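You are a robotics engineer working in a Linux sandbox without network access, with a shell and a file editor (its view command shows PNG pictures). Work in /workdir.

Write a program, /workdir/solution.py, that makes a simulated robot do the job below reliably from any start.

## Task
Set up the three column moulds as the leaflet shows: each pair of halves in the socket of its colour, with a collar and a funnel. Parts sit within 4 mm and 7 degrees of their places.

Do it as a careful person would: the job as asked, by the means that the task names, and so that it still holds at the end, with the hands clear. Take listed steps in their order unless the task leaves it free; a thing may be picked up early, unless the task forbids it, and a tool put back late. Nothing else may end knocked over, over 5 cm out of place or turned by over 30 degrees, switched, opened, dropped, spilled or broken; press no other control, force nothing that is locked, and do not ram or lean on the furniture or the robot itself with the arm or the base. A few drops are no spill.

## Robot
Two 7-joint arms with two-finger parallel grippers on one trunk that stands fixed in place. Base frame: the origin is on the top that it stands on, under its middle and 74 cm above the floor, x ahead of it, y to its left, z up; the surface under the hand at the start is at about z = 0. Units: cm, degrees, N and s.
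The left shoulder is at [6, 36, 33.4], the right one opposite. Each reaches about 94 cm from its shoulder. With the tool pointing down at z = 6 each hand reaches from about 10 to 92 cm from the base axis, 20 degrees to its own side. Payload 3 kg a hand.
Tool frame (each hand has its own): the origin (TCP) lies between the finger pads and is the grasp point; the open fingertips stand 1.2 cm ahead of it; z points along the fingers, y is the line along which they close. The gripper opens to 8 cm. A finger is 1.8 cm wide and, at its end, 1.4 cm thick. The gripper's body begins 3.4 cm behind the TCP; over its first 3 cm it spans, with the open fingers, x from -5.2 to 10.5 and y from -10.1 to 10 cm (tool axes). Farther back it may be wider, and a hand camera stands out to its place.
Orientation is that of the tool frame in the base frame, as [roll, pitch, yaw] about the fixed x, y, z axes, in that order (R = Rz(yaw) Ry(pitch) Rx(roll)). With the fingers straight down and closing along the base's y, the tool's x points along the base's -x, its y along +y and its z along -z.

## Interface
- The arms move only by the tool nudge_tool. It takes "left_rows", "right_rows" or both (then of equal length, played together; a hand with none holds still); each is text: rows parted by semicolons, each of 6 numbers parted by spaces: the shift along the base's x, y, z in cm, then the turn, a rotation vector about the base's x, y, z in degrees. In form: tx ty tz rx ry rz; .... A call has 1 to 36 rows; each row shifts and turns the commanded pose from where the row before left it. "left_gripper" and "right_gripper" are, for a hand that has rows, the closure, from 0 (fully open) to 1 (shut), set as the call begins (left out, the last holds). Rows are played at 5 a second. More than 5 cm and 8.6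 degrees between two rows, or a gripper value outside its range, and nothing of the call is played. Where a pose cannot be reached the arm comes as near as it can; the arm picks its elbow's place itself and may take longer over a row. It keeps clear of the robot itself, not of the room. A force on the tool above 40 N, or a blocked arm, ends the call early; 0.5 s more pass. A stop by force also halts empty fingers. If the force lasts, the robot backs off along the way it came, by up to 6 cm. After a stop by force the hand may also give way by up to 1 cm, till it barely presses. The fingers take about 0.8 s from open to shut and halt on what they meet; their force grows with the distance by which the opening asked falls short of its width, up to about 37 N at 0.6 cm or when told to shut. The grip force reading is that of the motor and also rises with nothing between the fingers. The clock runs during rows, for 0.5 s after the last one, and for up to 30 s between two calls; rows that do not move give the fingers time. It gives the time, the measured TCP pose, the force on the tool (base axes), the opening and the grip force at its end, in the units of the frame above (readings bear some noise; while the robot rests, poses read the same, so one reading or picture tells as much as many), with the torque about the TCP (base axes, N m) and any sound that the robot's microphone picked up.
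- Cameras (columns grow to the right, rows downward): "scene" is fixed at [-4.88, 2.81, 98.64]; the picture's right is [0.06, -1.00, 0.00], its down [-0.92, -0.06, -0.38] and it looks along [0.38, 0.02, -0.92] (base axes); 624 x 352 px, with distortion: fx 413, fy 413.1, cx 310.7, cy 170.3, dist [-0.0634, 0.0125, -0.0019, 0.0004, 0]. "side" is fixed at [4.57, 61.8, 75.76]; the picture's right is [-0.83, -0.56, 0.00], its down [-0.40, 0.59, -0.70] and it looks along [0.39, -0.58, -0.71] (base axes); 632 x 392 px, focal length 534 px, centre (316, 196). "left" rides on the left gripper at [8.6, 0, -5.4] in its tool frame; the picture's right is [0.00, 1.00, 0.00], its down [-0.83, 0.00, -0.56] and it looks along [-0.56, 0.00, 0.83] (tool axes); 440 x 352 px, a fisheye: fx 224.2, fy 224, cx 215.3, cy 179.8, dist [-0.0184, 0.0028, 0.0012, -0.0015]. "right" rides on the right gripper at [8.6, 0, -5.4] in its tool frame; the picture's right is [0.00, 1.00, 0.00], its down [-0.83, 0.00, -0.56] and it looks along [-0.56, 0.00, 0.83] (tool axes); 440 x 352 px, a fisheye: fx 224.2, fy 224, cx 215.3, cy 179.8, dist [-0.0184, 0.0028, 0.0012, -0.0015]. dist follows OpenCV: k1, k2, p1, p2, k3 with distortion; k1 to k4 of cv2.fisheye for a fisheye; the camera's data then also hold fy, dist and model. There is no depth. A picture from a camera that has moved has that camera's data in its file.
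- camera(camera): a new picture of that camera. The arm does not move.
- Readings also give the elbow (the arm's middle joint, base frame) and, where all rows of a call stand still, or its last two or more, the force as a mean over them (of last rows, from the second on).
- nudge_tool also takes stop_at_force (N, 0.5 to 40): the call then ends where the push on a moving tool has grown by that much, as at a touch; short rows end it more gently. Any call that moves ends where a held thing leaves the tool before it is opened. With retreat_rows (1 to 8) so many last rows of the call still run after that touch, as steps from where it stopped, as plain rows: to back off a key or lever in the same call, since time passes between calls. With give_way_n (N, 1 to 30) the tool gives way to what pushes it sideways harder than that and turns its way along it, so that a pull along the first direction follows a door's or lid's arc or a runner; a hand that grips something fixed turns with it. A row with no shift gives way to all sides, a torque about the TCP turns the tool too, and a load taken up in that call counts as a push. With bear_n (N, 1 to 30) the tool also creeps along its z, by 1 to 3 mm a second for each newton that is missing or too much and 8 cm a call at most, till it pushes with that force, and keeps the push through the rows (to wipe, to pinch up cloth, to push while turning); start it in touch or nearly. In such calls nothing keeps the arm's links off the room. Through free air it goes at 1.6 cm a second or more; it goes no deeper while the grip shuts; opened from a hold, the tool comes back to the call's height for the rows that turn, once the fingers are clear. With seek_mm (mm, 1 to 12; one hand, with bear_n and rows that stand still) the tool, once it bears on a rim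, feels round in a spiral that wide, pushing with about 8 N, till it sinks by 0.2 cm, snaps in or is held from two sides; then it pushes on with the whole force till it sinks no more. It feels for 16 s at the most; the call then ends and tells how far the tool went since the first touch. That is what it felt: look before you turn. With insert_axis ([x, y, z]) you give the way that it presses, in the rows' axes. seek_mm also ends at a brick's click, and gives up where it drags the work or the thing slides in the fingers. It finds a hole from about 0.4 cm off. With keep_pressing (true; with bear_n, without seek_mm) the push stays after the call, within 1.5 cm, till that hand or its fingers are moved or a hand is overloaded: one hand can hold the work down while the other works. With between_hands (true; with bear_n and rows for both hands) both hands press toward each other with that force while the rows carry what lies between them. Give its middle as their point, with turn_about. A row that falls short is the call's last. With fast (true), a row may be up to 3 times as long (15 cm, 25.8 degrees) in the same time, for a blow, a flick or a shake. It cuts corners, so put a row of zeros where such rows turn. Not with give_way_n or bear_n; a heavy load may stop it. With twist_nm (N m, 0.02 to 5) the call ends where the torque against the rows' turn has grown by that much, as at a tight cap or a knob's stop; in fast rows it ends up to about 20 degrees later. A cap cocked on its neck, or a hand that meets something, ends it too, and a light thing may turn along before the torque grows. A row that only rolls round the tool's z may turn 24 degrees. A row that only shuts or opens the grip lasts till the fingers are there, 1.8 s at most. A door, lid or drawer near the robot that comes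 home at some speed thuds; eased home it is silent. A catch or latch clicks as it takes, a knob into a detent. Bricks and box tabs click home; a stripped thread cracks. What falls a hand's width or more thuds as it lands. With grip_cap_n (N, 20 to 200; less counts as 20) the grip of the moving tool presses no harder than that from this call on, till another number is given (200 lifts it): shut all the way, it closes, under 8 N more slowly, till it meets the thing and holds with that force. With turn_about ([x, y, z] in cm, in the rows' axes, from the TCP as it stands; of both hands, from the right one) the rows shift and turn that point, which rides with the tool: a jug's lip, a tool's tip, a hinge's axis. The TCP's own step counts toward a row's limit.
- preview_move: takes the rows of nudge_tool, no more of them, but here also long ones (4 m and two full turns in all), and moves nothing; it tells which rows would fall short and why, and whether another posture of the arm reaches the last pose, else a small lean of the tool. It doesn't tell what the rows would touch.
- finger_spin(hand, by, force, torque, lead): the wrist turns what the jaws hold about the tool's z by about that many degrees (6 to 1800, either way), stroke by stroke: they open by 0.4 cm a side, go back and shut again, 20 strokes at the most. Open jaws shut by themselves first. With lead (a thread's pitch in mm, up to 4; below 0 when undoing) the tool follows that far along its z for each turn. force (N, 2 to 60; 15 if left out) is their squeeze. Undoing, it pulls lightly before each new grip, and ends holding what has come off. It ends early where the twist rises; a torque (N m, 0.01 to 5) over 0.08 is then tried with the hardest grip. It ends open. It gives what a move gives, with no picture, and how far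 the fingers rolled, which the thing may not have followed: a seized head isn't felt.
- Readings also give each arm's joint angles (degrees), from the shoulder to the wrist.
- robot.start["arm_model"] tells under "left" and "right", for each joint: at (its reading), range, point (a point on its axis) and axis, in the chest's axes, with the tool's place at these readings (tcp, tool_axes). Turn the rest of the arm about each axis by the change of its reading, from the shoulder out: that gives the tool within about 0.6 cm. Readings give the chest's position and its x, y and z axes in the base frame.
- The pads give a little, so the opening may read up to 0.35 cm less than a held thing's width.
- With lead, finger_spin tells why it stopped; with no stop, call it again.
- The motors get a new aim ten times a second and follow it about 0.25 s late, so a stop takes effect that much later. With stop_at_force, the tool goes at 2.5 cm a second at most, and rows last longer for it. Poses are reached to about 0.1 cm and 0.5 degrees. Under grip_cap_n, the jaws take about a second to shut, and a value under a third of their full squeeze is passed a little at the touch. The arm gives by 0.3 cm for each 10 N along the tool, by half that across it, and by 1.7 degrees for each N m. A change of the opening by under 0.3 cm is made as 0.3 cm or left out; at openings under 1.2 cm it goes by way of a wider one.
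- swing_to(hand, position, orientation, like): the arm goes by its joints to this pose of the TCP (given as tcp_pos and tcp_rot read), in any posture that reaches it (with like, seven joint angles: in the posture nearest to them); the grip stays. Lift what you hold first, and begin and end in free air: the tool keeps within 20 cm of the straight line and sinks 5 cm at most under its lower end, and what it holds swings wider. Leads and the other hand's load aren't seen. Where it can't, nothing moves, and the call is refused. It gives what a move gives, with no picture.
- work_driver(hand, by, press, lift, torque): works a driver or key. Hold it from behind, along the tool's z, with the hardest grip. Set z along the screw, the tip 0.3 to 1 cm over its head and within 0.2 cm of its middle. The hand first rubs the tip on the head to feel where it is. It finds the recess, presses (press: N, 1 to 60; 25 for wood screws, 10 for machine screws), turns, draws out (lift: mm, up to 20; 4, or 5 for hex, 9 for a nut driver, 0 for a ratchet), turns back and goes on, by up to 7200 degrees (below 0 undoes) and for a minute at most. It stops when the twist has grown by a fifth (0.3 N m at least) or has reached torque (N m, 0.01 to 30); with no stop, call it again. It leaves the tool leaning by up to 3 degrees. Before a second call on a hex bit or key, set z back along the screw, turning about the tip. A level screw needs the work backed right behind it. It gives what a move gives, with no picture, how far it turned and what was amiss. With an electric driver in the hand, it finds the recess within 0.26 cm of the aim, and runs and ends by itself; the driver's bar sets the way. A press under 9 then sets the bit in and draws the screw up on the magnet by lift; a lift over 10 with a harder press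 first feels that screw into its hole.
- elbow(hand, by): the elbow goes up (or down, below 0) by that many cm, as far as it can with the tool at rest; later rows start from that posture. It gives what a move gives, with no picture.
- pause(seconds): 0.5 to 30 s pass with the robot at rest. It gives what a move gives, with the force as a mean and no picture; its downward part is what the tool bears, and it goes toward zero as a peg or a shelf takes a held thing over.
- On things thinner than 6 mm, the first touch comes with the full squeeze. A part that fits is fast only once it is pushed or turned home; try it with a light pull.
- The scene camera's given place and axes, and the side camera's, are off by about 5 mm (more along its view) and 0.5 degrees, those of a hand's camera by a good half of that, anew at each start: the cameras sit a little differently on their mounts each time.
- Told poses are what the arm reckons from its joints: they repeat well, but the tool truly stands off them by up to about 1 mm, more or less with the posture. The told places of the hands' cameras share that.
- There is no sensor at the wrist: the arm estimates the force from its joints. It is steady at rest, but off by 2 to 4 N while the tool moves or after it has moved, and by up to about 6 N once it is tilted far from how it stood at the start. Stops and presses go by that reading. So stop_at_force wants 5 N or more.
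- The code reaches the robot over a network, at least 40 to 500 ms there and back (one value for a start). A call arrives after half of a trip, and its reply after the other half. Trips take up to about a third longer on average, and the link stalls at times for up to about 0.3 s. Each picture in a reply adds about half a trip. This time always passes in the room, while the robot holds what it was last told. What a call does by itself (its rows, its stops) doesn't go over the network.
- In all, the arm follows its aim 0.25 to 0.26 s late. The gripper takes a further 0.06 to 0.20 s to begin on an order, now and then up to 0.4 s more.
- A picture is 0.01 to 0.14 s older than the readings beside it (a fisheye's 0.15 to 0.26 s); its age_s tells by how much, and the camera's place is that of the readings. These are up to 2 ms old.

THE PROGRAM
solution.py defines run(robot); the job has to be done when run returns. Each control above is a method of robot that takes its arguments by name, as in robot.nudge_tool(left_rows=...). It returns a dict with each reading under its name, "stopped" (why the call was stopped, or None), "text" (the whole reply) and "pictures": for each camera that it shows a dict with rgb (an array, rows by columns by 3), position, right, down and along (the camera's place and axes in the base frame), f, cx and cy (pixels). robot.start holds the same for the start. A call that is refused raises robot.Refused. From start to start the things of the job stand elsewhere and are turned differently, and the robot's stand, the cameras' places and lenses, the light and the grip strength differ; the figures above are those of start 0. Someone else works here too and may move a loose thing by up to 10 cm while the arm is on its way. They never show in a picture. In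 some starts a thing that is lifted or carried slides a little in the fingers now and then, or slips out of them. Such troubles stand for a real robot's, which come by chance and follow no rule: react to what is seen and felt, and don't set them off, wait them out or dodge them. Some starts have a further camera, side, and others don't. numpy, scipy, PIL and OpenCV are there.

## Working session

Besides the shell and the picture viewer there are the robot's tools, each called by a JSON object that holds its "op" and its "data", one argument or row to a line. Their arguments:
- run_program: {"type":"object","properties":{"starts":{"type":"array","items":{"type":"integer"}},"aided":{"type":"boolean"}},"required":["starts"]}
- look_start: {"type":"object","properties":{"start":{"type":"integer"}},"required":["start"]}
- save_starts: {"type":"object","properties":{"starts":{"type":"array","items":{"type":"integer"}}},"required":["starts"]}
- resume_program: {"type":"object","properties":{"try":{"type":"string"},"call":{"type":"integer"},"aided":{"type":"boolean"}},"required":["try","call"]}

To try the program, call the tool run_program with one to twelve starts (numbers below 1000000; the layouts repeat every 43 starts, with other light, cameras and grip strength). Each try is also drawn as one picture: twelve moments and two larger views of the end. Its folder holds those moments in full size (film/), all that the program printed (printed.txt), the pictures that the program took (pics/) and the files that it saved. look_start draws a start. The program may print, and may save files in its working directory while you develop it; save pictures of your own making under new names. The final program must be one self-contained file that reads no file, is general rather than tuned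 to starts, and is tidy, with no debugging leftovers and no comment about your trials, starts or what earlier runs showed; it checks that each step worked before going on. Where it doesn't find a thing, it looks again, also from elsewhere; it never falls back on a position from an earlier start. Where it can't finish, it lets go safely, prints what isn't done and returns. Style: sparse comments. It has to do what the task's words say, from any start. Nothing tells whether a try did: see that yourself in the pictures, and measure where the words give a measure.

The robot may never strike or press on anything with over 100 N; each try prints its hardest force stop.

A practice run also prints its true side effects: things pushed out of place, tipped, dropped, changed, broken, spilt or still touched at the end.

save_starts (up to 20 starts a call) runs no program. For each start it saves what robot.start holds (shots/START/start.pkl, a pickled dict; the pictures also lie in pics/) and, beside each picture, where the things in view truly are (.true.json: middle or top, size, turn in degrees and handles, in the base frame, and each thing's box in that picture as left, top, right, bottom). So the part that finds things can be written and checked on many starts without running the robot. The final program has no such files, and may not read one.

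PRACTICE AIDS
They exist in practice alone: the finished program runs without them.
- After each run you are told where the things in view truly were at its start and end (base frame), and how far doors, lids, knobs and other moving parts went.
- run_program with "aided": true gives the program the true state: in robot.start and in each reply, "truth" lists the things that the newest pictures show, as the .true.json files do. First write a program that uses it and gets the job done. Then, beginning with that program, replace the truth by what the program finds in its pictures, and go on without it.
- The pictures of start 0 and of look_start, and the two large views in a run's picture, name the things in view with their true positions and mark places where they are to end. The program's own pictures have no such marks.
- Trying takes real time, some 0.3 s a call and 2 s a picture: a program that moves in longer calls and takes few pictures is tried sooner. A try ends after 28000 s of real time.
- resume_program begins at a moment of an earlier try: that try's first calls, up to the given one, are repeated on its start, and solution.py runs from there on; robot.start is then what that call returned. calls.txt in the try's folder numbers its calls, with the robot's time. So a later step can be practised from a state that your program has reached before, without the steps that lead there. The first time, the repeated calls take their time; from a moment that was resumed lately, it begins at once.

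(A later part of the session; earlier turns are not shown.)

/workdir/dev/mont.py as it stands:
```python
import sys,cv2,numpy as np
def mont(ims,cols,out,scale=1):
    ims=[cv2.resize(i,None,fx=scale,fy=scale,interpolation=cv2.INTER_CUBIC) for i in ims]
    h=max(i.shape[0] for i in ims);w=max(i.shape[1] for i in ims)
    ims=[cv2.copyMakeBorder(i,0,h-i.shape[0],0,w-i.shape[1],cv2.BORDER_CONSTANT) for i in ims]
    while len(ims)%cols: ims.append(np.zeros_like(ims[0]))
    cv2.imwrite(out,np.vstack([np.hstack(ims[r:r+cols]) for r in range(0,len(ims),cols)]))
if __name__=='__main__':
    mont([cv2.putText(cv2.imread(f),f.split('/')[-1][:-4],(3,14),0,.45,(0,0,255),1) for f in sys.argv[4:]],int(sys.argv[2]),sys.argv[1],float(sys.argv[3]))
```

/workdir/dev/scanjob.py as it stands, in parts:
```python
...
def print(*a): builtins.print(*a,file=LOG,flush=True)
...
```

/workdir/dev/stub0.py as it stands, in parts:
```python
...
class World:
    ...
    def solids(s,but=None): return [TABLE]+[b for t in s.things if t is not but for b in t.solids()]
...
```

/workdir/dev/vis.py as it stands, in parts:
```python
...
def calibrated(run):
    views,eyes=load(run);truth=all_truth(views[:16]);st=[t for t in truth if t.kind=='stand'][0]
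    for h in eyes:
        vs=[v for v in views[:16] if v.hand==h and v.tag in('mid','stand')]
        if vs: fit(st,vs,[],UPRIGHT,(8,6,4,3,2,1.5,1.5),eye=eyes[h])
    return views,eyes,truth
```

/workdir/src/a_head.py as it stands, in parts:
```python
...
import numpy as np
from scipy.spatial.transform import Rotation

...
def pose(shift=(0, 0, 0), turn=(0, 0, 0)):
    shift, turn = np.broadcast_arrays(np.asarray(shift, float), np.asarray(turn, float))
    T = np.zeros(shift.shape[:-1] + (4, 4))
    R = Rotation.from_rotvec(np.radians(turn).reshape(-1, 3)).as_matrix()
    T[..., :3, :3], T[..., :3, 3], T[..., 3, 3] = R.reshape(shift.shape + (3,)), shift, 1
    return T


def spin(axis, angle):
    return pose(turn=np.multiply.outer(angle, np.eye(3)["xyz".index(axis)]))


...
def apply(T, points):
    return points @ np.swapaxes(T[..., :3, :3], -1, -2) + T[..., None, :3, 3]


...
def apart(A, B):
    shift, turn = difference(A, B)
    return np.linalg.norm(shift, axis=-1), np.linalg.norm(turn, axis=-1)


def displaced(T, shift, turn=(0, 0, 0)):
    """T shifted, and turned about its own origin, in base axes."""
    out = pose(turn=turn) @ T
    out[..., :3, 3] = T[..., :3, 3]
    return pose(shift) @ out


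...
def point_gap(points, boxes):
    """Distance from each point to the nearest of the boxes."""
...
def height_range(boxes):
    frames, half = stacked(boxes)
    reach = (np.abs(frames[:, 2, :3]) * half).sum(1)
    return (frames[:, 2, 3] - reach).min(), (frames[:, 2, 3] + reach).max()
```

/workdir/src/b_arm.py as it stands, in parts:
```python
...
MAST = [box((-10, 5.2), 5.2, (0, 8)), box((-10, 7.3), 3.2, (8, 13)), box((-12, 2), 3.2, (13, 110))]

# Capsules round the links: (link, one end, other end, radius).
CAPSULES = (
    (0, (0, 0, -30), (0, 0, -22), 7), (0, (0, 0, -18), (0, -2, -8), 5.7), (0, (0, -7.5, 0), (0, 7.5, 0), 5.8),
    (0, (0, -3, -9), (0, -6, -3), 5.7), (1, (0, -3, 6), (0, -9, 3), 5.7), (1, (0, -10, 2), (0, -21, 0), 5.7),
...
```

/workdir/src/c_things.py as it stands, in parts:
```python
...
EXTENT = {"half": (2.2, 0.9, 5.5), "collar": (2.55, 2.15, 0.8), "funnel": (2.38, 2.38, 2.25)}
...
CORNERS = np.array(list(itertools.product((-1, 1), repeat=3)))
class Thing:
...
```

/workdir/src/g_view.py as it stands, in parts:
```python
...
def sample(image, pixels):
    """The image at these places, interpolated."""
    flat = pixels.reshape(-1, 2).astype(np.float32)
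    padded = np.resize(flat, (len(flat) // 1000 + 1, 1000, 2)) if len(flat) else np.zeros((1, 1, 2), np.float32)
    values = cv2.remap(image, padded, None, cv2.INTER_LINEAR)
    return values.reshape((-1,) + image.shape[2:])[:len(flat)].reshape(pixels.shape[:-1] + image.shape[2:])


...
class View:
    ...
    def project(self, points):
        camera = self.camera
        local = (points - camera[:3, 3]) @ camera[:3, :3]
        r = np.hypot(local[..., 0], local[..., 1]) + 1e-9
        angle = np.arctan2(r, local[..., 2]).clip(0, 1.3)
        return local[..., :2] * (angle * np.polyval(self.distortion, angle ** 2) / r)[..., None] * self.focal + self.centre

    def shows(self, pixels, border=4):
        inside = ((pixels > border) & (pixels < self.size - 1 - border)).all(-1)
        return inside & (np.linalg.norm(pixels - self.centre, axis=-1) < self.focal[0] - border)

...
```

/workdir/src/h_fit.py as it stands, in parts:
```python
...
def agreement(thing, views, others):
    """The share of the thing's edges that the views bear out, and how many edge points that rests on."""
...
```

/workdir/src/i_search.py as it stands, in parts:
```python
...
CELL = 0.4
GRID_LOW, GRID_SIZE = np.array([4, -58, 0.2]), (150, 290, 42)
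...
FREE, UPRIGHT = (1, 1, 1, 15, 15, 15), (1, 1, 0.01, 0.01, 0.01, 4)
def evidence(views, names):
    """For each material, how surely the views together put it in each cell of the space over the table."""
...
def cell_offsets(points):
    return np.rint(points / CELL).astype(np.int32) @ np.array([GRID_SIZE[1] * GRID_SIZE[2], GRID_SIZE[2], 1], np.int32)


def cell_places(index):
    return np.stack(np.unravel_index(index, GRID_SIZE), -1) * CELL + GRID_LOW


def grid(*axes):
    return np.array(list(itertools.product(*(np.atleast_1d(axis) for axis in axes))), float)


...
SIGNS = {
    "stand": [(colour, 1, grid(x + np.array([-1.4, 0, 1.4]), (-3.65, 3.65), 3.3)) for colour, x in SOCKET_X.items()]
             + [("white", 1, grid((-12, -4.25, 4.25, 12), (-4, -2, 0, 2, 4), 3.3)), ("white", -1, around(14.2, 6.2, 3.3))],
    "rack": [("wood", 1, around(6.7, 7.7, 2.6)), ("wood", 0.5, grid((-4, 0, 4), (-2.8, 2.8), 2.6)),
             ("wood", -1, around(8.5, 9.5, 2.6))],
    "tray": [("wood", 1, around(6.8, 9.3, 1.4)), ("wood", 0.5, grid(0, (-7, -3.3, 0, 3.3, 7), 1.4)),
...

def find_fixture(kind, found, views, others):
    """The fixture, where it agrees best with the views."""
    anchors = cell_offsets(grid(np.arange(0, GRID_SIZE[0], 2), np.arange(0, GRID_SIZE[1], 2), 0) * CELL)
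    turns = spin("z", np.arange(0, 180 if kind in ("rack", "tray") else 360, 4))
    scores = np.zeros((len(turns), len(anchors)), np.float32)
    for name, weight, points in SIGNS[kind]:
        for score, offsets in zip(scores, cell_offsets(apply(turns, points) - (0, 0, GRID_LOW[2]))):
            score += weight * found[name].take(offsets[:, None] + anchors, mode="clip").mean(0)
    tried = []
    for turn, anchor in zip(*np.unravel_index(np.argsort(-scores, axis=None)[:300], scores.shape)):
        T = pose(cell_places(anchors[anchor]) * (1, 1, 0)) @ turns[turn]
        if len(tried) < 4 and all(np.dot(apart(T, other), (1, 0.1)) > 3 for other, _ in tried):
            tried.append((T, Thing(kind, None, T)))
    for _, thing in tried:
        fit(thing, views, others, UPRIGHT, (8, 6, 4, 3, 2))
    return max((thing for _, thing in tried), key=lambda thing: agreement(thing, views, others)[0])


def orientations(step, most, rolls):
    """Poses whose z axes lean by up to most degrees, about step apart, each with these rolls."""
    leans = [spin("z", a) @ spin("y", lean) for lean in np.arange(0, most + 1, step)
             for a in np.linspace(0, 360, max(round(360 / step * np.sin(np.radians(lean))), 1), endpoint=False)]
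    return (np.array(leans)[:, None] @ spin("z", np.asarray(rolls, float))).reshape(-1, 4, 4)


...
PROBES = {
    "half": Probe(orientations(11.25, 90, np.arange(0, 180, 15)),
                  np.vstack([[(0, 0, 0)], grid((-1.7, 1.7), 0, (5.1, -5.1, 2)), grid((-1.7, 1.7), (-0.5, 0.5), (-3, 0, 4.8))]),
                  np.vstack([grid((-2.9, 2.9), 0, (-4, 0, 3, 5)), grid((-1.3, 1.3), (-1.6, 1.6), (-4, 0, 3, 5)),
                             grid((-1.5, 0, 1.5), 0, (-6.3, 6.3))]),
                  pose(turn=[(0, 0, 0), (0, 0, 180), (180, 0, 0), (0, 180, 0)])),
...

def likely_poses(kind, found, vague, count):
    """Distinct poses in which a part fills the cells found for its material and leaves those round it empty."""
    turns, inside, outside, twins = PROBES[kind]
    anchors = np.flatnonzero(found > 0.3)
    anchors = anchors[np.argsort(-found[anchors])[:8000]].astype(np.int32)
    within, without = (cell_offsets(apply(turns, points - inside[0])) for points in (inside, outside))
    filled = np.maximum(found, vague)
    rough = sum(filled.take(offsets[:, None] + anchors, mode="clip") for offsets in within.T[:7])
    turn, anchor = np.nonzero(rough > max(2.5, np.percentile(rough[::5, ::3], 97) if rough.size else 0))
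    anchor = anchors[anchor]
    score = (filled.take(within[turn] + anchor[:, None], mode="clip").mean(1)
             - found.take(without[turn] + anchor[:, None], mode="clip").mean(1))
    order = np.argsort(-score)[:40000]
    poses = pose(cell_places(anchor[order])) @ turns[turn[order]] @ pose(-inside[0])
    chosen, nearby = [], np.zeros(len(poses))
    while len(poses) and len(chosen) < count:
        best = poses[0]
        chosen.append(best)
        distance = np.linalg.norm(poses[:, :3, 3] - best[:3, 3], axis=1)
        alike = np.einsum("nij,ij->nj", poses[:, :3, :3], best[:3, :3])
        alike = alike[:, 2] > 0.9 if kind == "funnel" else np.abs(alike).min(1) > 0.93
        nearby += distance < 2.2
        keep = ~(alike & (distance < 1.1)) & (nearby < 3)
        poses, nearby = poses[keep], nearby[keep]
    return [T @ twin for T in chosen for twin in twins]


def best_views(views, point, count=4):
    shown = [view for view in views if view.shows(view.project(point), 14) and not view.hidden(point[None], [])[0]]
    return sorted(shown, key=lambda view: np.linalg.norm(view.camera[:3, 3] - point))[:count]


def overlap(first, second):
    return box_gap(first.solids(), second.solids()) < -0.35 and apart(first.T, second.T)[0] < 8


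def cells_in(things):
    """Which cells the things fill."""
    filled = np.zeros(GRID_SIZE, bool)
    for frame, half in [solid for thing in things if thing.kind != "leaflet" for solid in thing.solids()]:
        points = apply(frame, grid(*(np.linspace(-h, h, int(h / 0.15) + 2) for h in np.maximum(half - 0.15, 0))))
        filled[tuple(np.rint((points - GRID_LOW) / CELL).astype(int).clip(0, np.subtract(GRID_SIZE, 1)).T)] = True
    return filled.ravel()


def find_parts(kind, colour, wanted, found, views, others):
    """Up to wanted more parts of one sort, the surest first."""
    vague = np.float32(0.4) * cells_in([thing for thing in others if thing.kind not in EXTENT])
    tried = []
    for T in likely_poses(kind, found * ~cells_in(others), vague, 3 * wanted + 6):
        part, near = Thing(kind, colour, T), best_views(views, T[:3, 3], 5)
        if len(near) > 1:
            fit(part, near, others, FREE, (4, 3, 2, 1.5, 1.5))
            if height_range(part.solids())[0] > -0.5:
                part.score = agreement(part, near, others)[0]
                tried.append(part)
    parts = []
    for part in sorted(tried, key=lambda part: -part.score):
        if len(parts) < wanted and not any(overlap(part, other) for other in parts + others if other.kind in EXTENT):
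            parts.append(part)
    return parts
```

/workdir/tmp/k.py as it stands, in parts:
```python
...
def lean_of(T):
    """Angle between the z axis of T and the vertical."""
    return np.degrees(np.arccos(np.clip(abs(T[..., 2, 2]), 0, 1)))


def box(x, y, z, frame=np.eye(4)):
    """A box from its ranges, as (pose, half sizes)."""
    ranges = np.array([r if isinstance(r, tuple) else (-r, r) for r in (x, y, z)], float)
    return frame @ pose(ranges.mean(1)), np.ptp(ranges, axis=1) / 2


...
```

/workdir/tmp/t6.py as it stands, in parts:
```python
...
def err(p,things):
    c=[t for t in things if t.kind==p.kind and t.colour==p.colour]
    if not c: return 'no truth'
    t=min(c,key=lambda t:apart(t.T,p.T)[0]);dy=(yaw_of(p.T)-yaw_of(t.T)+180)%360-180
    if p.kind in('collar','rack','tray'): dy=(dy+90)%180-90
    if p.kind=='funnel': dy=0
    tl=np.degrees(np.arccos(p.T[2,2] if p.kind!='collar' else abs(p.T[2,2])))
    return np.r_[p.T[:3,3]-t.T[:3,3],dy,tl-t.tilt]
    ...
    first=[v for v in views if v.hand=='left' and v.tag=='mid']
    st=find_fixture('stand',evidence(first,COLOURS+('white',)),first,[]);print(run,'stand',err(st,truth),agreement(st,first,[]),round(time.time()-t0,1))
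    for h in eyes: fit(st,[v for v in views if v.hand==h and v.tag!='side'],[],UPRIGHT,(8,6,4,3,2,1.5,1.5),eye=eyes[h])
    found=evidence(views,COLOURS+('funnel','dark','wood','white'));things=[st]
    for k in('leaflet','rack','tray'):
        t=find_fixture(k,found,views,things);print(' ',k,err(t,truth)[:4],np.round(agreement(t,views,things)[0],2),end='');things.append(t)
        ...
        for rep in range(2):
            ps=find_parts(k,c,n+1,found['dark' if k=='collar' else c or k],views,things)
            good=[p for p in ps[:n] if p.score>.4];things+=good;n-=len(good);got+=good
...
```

View /workdir/tmp/a.png

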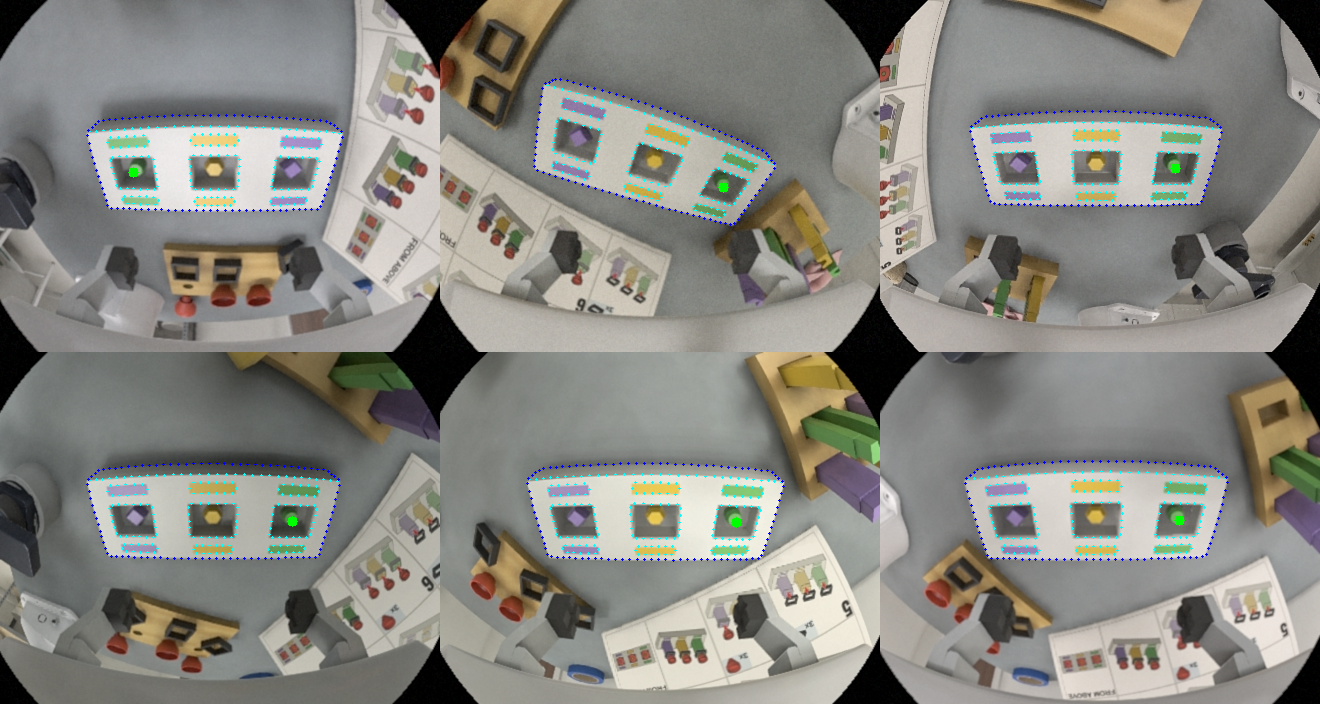

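```bash
cd /workdir && python - <<'E'
s=open('src/i_search.py').read()
i=s.index("def find_fixture");j=s.index("def orientations")
s=s[:i]+'''def sign_score(thing, views):
    """How well the views show the fixture's materials where they belong."""
    score = 0
    for name, weight, points in SIGNS[thing.kind]:
        pixels = [view.project(apply(thing.T, points)) for view in views]
        values = [sample(view.likeness[name], at[view.shows(at)]) for view, at in zip(views, pixels)]
        score += weight * np.concatenate(values + [[0]]).mean()
    return score


def find_fixture(kind, found, views, others):
    """The fixture, where it agrees best with the views, or None."""
    anchors = cell_offsets(grid(np.arange(0, GRID_SIZE[0], 2), np.arange(0, GRID_SIZE[1], 2), 0) * CELL)
    turns = spin("z", np.arange(0, 180 if kind in ("rack", "tray") else 360, 4))
    scores = np.zeros((len(turns), len(anchors)), np.float32)
    for name, weight, points in SIGNS[kind]:
        for score, offsets in zip(scores, cell_offsets(apply(turns, points) - (0, 0, GRID_LOW[2]))):
            score += weight * found[name].take(offsets[:, None] + anchors, mode="clip").mean(0)
    places = cell_places(anchors) * (1, 1, 0)
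    scores[:, point_gap(places, [solid for t in others if t.kind not in EXTENT for solid in t.solids()]) < 3] = -9
    starts = []
    for turn, anchor in zip(*np.unravel_index(np.argsort(-scores, axis=None)[:300], scores.shape)):
        T = pose(places[anchor]) @ turns[turn]
        if len(starts) < 5 and all(np.dot(apart(T, other), (1, 0.1)) > 3 for other in starts):
            starts.append(T)
    tried = [Thing(kind, None, T) for T in starts]
    for thing in tried:
        fit(thing, views, others, UPRIGHT, (8, 6, 4, 3, 2))
        thing.score = agreement(thing, views, others)[0]
    best = max(tried, key=lambda thing: thing.score + sign_score(thing, views))
    return best if best.score > 0.3 else None


'''+s[j:]
i=s.index("def likely_poses");j=s.index("def best_views")
s=s[:i]+'''def likely_poses(kind, found, vague, count):
    """Distinct poses in which a part fills the cells found for its material and leaves those round it empty."""
    turns, inside, outside, twins = PROBES[kind]
    contrast = found - uniform_filter(found.reshape(GRID_SIZE), (15, 15, 1)).ravel()
    anchors = np.flatnonzero(contrast > 0.15)
    anchors = anchors[np.argsort(-contrast[anchors])[:8000]].astype(np.int32)
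    within, without = (cell_offsets(apply(turns, points - inside[0])) for points in (inside, outside))
    filled = np.maximum(found, vague)
    rough = sum(filled.take(offsets[:, None] + anchors, mode="clip") for offsets in within.T[:7])
    rough -= sum(found.take(offsets[:, None] + anchors, mode="clip") for offsets in without.T[::len(outside) // 5])
    turn, anchor = np.nonzero(rough > max(1, np.percentile(rough[::5, ::3], 96) if rough.size else 0))
    anchor = anchors[anchor]
    score = (filled.take(within[turn] + anchor[:, None], mode="clip").mean(1)
             - found.take(without[turn] + anchor[:, None], mode="clip").mean(1) + 0.1 * (turns[turn, 2, 2] > 0.999))
    order = np.argsort(-score)[:60000]
    poses = pose(cell_places(anchor[order])) @ turns[turn[order]] @ pose(-inside[0])
    chosen, nearby = [], np.zeros(len(poses))
    while len(poses) and len(chosen) * len(twins) < count:
        best = poses[0]
        chosen.append(best)
        distance = np.linalg.norm(poses[:, :3, 3] - best[:3, 3], axis=1)
        alike = np.einsum("nij,ij->nj", poses[:, :3, :3], best[:3, :3])
        alike = alike[:, 2] > 0.85 if kind == "funnel" else np.abs(alike).min(1) > 0.93
        nearby += distance < 2.5
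        keep = ~(alike & (distance < 1.1)) & (nearby * len(twins) < 10)
        poses, nearby = poses[keep], nearby[keep]
    return [T @ twin for T in chosen for twin in twins]


'''+s[j:]
i=s.index("def find_parts")
s=s[:i]+'''def best_fit(part, starts, views, others, radii=(4, 3, 2, 1.5)):
    """Gives the part the best of the poses that fitting leads to from the starts, and its score."""
    results = []
    for part.T in starts:
        fit(part, views, others, FREE, radii)
        sunk = height_range(part.solids())[0] < -0.6
        results.append((agreement(part, views, others)[0] - sunk + 0.04 * (part.T[2, 2] > 0.99), part.T))
    part.score, part.T = max(results, key=lambda result: result[0])


def polish(part, views, others):
    """Tries the part's look-alike poses, and poses a little way off, for a better fit."""
    best_fit(part, part.T @ PROBES[part.kind].twins, views, others)
    nudges = np.vstack([np.eye(3), -np.eye(3)])
    for _ in range(3):
        before = part.score
        starts = [*displaced(part.T, 0.5 * nudges), *displaced(part.T, (0, 0, 0), 14 * nudges)]
        best_fit(part, [part.T] + starts, views, others)
        if part.score < before + 0.02:
            break


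def find_parts(kind, colour, wanted, found, views, others):
    """Up to wanted more parts of one sort, the surest first."""
    vague = np.float32(0.4) * cells_in([thing for thing in others if thing.kind not in EXTENT])
    tried, parts = [], []
    for T in likely_poses(kind, found * ~cells_in(others), vague, 20 * wanted + 30):
        near = best_views(views, T[:3, 3], 4)
        if len(near) > 1:
            tried.append(Thing(kind, colour, T))
            best_fit(tried[-1], [T], near, others, (4, 3, 2))
    for part in sorted(tried, key=lambda part: -part.score):
        if len(parts) <= wanted and not any(overlap(part, other) for other in parts + others if other.kind in EXTENT):
            polish(part, best_views(views, part.T[:3, 3], 5), others + parts)
            parts += [part] * (not any(overlap(part, other) for other in parts + others if other.kind in EXTENT))
    return sorted(parts, key=lambda part: -part.score)
'''
open('src/i_search.py','w').write(s)
s=open('src/a_head.py').read()
s=s.replace("from scipy.spatial","from scipy.ndimage import uniform_filter\nfrom scipy.spatial")
open('src/a_head.py','w').write(s)
t=open('tmp/t6.py').read()
t=t.replace("('leaflet','rack','tray')","('leaflet','tray','rack')").replace("ps=find_parts(k,c,n+1,","ps=find_parts(k,c,n,").replace("err(st,truth),agreement(st,first,[])","err(st,truth),round(st.score,2),round(sign_score(st,first),2)")
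open('tmp/t6.py','w').write(t)
E
export OMP_NUM_THREADS=1 OPENBLAS_NUM_THREADS=1; (python tmp/t6.py 009_start12 009_start15 009_start39 009_start42 010_start45 > tmp/o1.txt 2>&1 &  python tmp/t6.py 010_start47 010_start61 010_start66 010_start68 010_start78 > tmp/o2.txt 2>&1; wait); cat tmp/o1.txt tmp/o2.txt
```

```text
009_start12 stand [ 0.25  0.27  0.   -0.02  0.  ] 0.46 2.76 1.3
  leaflet [ 0.25  0.03  0.   -0.29] 0.64  tray [-0.02 -0.   -0.    0.35] 0.76  rack [-0.01  0.04 -0.   -0.17] 0.62
   green 2 / 2 pass 0 [0.69 0.6 ] next [0.25] err [0.06 0.07 0.01 0.83 0.77] 
   yellow 2 / 2 pass 0 [0.66 0.65] next [0.17] err [0.03 0.03 0.03 0.87 0.52] 
   purple 2 / 2 pass 0 [0.72 0.7 ] next [] err [0.02 0.05 0.04 0.58 0.46] 
   funnel 3 / 3 pass 0 [0.8  0.67 0.63] next [] err [0.01 0.12 0.29 0.   5.96] 
   collar 3 / 3 pass 0 [0.8  0.75 0.68] next [-0.44] err [0.04 0.07 0.18 0.51 2.27] 
 time 37.3
009_start15 stand [-0.   -0.14 -0.   -0.41  0.  ] 0.46 3.73 1.1
  leaflet [ 0.11 -0.03  0.    0.01] 0.66  tray [-0.06  0.02 -0.   -0.06] 0.74  rack [-0.02  0.01 -0.   -0.09] 0.65
   green 2 / 2 pass 0 [0.72 0.56] next [] err [0.03 0.06 0.04 1.33 0.87] 
   yellow 2 / 2 pass 0 [0.72 0.57] next [] err [0.03 0.03 0.02 0.67 0.38] 
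   purple 2 / 2 pass 0 [0.71 0.67] next [] err [0.04 0.03 0.01 0.34 0.72] 
   funnel 3 / 3 pass 0 [0.79 0.68 0.66] next [] err [0.06 0.11 0.23 0.   4.17] 
   collar 3 / 3 pass 0 [0.83 0.79 0.46] next [0.25] err [12.34 12.48  5.32  6.88 22.16] 
 time 36.2
009_start39 stand [ 0.04  0.15 -0.01 -0.03  0.  ] 0.63 3.79 1.2
  leaflet [ 0.29 -0.    0.   -0.38] 0.69  tray [-0.01  0.02 -0.    0.02] 0.74  rack [ 0.01  0.01 -0.   -0.01] 0.73
   green 2 / 2 pass 0 [0.71 0.66] next [] err [0.04 0.06 0.04 0.78 0.5 ] 
   yellow 2 / 2 pass 0 [0.71 0.64] next [] err [0.04 0.05 0.02 0.65 0.67] 
   purple 2 / 2 pass 0 [0.8  0.71] next [] err [0.08 0.05 0.04 0.58 0.95] 
   funnel 3 / 3 pass 0 [0.74 0.73 0.71] next [] err [0.13 0.31 0.19 0.   5.4 ] 
   collar 3 / 3 pass 0 [0.83 0.83 0.52] next [0.24] err [21.42 29.85  4.93 33.05 56.95] 
 time 36.6
009_start42 stand [ 0.16 -0.25 -0.   -0.29  0.  ] 0.53 3.31 1.2
  leaflet [ 0.28 -0.06  0.   -0.35] 0.63  tray [-0.01 -0.02 -0.   -0.01] 0.8  rack [ 0.01  0.01 -0.    0.09] 0.69
   green 2 / 2 pass 0 [0.77 0.72] next [] err [0.02 0.04 0.05 0.9  0.41] 
   yellow 2 / 2 pass 0 [0.73 0.61] next [] err [0.06 0.08 0.04 1.78 0.47] 
   purple 2 / 2 pass 0 [0.79 0.71] next [] err [0.04 0.04 0.06 0.06 0.5 ] 
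   funnel 3 / 3 pass 0 [0.72 0.72 0.7 ] next [] err [0.05 0.1  0.37 0.   5.3 ] 
   collar 3 / 3 pass 0 [0.85 0.82 0.79] next [0.46] err [0.03 0.02 0.1  0.57 2.35] 
 time 36.4
010_start45 stand [-0.08 -0.06  0.01 -0.28  0.  ] 0.66 3.83 1.0
  leaflet [ 0.14 -0.11  0.   -0.52] 0.61  tray [-0.02 -0.03  0.   -0.22] 0.65  rack [-0.01  0.   -0.   -0.26] 0.63
   green 2 / 2 pass 0 [0.63 0.52] next [] err [0.08 0.13 0.11 2.19 1.06] 
   yellow 2 / 2 pass 0 [0.64 0.5 ] next [] err [0.13 0.11 0.05 0.61 0.81] 
   purple 2 / 2 pass 0 [0.66 0.62] next [] err [0.11 0.05 0.09 0.62 1.36] 
   funnel 3 / 3 pass 0 [0.7  0.69 0.64] next [] err [0.18 0.12 0.1  0.   5.96] 
   collar 3 / 3 pass 0 [0.81 0.7  0.47] next [0.22] err [16.57 24.4   5.65 34.52 28.4 ] 
 time 37.4
010_start47 stand [-0.14 -0.06  0.   -0.17  0.  ] 0.56 3.65 1.1
  leaflet [ 0.35  0.02  0.   -0.13] 0.7  tray [0.04 0.01 0.   0.13] 0.83  rack [-0.03  0.01 -0.    0.2 ] 0.69
   green 2 / 2 pass 0 [0.67 0.66] next [] err [0.08 0.06 0.07 0.36 0.88] 
   yellow 2 / 2 pass 0 [0.74 0.56] next [0.16] err [0.05 0.04 0.08 0.53 0.54] 
   purple 2 / 2 pass 0 [0.74 0.68] next [] err [0.03 0.06 0.08 0.37 0.18] 
   funnel 3 / 3 pass 0 [0.8  0.77 0.67] next [] err [0.15 0.08 0.32 0.   5.75] 
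   collar 3 / 3 pass 0 [0.86 0.78 0.78] next [0.52] err [0.1  0.01 0.16 0.34 3.32] 
 time 36.5
010_start61 stand [ 0.11 -0.17 -0.01  0.17  0.  ] 0.68 3.39 1.1
  leaflet [ 0.23 -0.06  0.   -0.2 ] 0.66  tray [-0.02  0.06  0.    0.32] 0.73  rack [-0.03 -0.01 -0.   -0.06] 0.68
   green 2 / 2 pass 0 [0.68 0.62] next [] err [0.05 0.08 0.03 1.69 1.04] 
   yellow 2 / 2 pass 0 [0.68 0.46] next [] err [0.15 0.02 0.05 4.72 0.79] 
   purple 2 / 2 pass 0 [0.72 0.64] next [] err [0.08 0.08 0.02 0.5  1.22] 
   funnel 3 / 3 pass 0 [0.66 0.66 0.64] next [] err [0.19 0.08 0.45 0.   7.25] 
   collar 3 / 3 pass 0 [0.81 0.79 0.78] next [0.38] err [0.03 0.04 0.1  0.54 2.11] 
 time 36.0
010_start66 stand [-0.19  0.22 -0.    0.54  0.  ] 0.42 3.06 1.0
  leaflet [ 0.2  -0.03  0.   -0.08] 0.64  tray [-0.05 -0.07 -0.01 -0.13] 0.75  rack [-0.    0.02 -0.01  0.02] 0.68
   green 2 / 2 pass 0 [0.69 0.64] next [0.25] err [0.03 0.09 0.03 0.52 0.91] 
   yellow 2 / 2 pass 0 [0.66 0.53] next [] err [0.04 0.01 0.08 0.67 0.24] 
   purple 2 / 2 pass 0 [0.78 0.71] next [] err [0.04 0.07 0.1  1.35 1.18] 
   funnel 3 / 3 pass 0 [0.69 0.66 0.59] next [] err [0.09 0.3  0.33 0.   4.63] 
   collar 3 / 3 pass 0 [0.82 0.81 0.73] next [0.49] err [0.06 0.1  0.12 0.41 1.49] 
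 time 35.4
010_start68 stand [-0.11 -0.13  0.   -0.46  0.  ] 0.56 3.38 1.0
  leaflet [0.26 0.05 0.   0.42] 0.64  tray [0.01 0.   0.   0.13] 0.73  rack [-0.01 -0.06 -0.    0.23] 0.64
   green 2 / 2 pass 0 [0.68 0.67] next [0.24] err [0.12 0.07 0.04 0.65 0.93] 
   yellow 2 / 2 pass 0 [0.68 0.68] next [] err [0.02 0.03 0.03 0.64 0.81] 
   purple 2 / 2 pass 0 [0.75 0.72] next [] err [0.07 0.02 0.04 0.47 0.53] 
   funnel 3 / 3 pass 0 [0.7  0.7  0.65] next [] err [0.27 0.27 0.15 0.   5.73] 
   collar 3 / 3 pass 0 [0.83 0.78 0.77] next [-0.19] err [0.05 0.09 0.08 0.27 1.41] 
 time 36.8
010_start78 stand [-0.15 -0.05  0.   -0.15  0.  ] 0.58 3.59 1.1
  leaflet [0.13 0.08 0.   0.19] 0.63  tray [ 0.04  0.01 -0.    0.18] 0.75  rack [-0.15 -0.05 -0.    0.37] 0.69
   green 2 / 2 pass 0 [0.77 0.56] next [0.33] err [0.19 0.04 0.11 3.26 1.23] 
   yellow 1 / 2 pass 1 [0.69] next [0.39] err [0.23 0.13 0.01 0.11 2.62] MISS
   purple 1 / 2 pass 1 [0.75] next [0.34] err [0.11 0.12 0.03 0.01 0.98] MISS
   funnel 3 / 3 pass 0 [0.67 0.66 0.64] next [] err [0.22 0.16 0.43 0.   7.93] 
   collar 3 / 3 pass 0 [0.74 0.7  0.66] next [0.41] err [0.04 0.05 0.42 0.38 4.05] 
 time 37.8
```

```bash
cd /workdir && python - <<'E'
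s=open('src/i_search.py').read()
s=s.replace('''def cells_in(things):
    """Which cells the things fill."""
    filled = np.zeros(GRID_SIZE, bool)
    for frame, half in [solid for thing in things if thing.kind != "leaflet" for solid in thing.solids()]:
        points = apply(frame, grid(*(np.linspace(-h, h, int(h / 0.15) + 2) for h in np.maximum(half - 0.15, 0))))
        filled[tuple(np.rint((points - GRID_LOW) / CELL).astype(int).clip(0, np.subtract(GRID_SIZE, 1)).T)] = True
    return filled.ravel()
''','''def cells_in(boxes):
    filled = np.zeros(GRID_SIZE, bool)
    for frame, half in boxes:
        corners = (apply(frame, CORNERS * half) - GRID_LOW) / CELL
        low, high = np.clip([corners.min(0), corners.max(0) + 1], 0, GRID_SIZE).astype(int)
        places = (np.moveaxis(np.indices(high - low), 0, -1) + low) * CELL + GRID_LOW
        filled[tuple(map(slice, low, high))] |= point_gap(places, [(frame, half)]) == 0
    return filled.ravel()


def solids_of(things):
    return [solid for thing in things for solid in thing.solids()]
''')
s=s.replace('''    vague = np.float32(0.4) * cells_in([thing for thing in others if thing.kind not in EXTENT])
''','''    vague = np.float32(0.4) * cells_in(solids_of(t for t in others if t.kind in ("rack", "tray", "stand")))
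    found = found * ~cells_in(solids_of(others) + [(frame, half + 1.5) for frame, half in MAST + FEET])
''').replace("found * ~cells_in(others), vague","found, vague").replace("[solid for t in others if t.kind not in EXTENT for solid in t.solids()]","solids_of(t for t in others if t.kind not in EXTENT)")
open('src/i_search.py','w').write(s)
s=open('src/b_arm.py').read()
s=s.replace("\n\n# Capsules","\nFEET = [box((-10, 12), (y - 7, y + 7), (0, 30)) for y in (-36, 36)]\n\n# Capsules")
open('src/b_arm.py','w').write(s)
E
cat > tmp/t8.py <<'E'
exec(open('/workdir/dev/vis.py').read())
ims=[]
for run in ['009_start15','009_start39','010_start45']:
    views,eyes,truth=calibrated(run);views=views[:16]
    c=[t for t in truth if t.kind=='collar' and t.tilt>0][0];others=[t for t in truth if t is not c and t.tilt==0 and t.kind!='leaflet']
    found=evidence(views,('dark',))['dark']
    vague=np.float32(0.4) * cells_in(solids_of(t for t in others if t.kind in ("rack", "tray", "stand")))
    found = found * ~cells_in(solids_of(others) + [(frame, half + 1.5) for frame, half in MAST + FEET])
    P=likely_poses('collar',found,vague,50)
    print(run,c.T[:3,3],c.tilt,[(T[:3,3].round().astype(int).tolist()) for T in P[::2]])
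    for i,T in enumerate(P):
        if np.linalg.norm(T[:3,3]-c.T[:3,3])<3:
            p=Thing('collar',None,T);best_fit(p,[T],best_views(views,T[:3,3],4),others,(4,3,2));print('  ',i,T[:3,3]-c.T[:3,3],lean_of(T).round(),'->',p.T[:3,3]-c.T[:3,3],lean_of(p.T).round(),round(p.score,2))
    F=found.reshape(GRID_SIZE);ims.append(cv2.cvtColor((F.max(2)[::-1,::-1]*255).astype(np.uint8),cv2.COLOR_GRAY2BGR))
mont(ims,3,'tmp/a.png',2)
E
python tmp/t8.py
```

```text
009_start15 [ 17.5 -11.8   1.9] 34 [[29, -10, 2], [35, -7, 1], [29, 31, 1], [32, 31, 1], [34, -7, 1], [26, 31, 1], [30, 31, 1], [28, 31, 1], [35, 36, 1], [26, 31, 1], [33, -7, 1], [33, -7, 1], [25, 31, 1], [35, 36, 2], [33, 31, 1], [34, 31, 1], [35, 35, 1], [23, 31, 1], [20, -11, 1], [23, 31, 1], [35, 32, 1], [31, 31, 2], [35, 34, 2], [35, 32, 2], [35, 36, 2]]
   7 [ 2.82 -0.2  -0.9 ] 0.0 -> [ 2.8  -0.   -0.09] 13.0 0.22
   27 [ 2.56  0.04 -1.3 ] 0.0 -> [ 2.57 -0.25 -0.43] 8.0 0.13
   35 [ 2.56 -0.04 -1.3 ] 0.0 -> [ 2.38  0.46 -1.11] 5.0 0.2
   41 [ 2.3  -1.14 -1.3 ] 0.0 -> [ 1.92 -0.84 -1.28] 21.0 -0.83
009_start39 [ 44.3 -25.6   2.1] 30 [[7, -2, 4], [7, -1, 4], [7, -3, 4], [7, -3, 4], [7, -2, 5], [42, -26, 1], [42, -27, 1], [42, -25, 1], [7, -4, 4], [33, -23, 1], [32, -23, 1], [27, -22, 1], [38, -22, 1], [39, -22, 1], [7, -4, 4], [36, 16, 1], [7, 0, 4], [42, -26, 1], [34, 16, 1], [26, -23, 1], [28, 16, 1], [7, -4, 3], [30, 16, 1], [34, 16, 1], [32, -23, 1]]
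   9 [-2.1  -0.66 -1.5 ] 0.0 -> [-2.37 -0.48 -0.45] 10.0 0.15
   10 [-2.19 -0.47 -1.5 ] 0.0 -> [-2.63 -0.   -0.28] 12.0 0.14
   14 [-2.19  0.73 -1.5 ] 0.0 -> [-2.76  0.53 -0.87] 10.0 0.08
   15 [-2.5   0.54 -1.5 ] 0.0 -> [-2.69  0.01 -1.42] 9.0 -0.9
   34 [-2.17 -0.37 -1.5 ] 0.0 -> [-2.21 -0.71 -0.4 ] 6.0 0.2
010_start45 [ 22.8 -24.2   2.2] 26 [[42, -23, 1], [7, -3, 4], [42, -22, 1], [7, -3, 4], [24, -25, 1], [37, 16, 1], [28, 16, 1], [33, -23, 3], [32, 16, 1], [25, -26, 1], [39, 16, 1], [39, -22, 1], [29, 16, 1], [33, 16, 1], [30, 16, 1], [25, -26, 1], [32, 16, 1], [36, 16, 1], [25, -24, 1], [7, -3, 4], [36, 16, 2], [38, -22, 1], [35, 16, 1], [36, -22, 1], [42, -25, 1]]
   8 [ 1.52 -0.6  -1.6 ] 0.0 -> [ 0.85 -0.66 -1.92] 10.0 -0.67
   36 [ 1.89  0.53 -1.6 ] 0.0 -> [ 1.82  0.69 -0.98] 9.0 0.21
```

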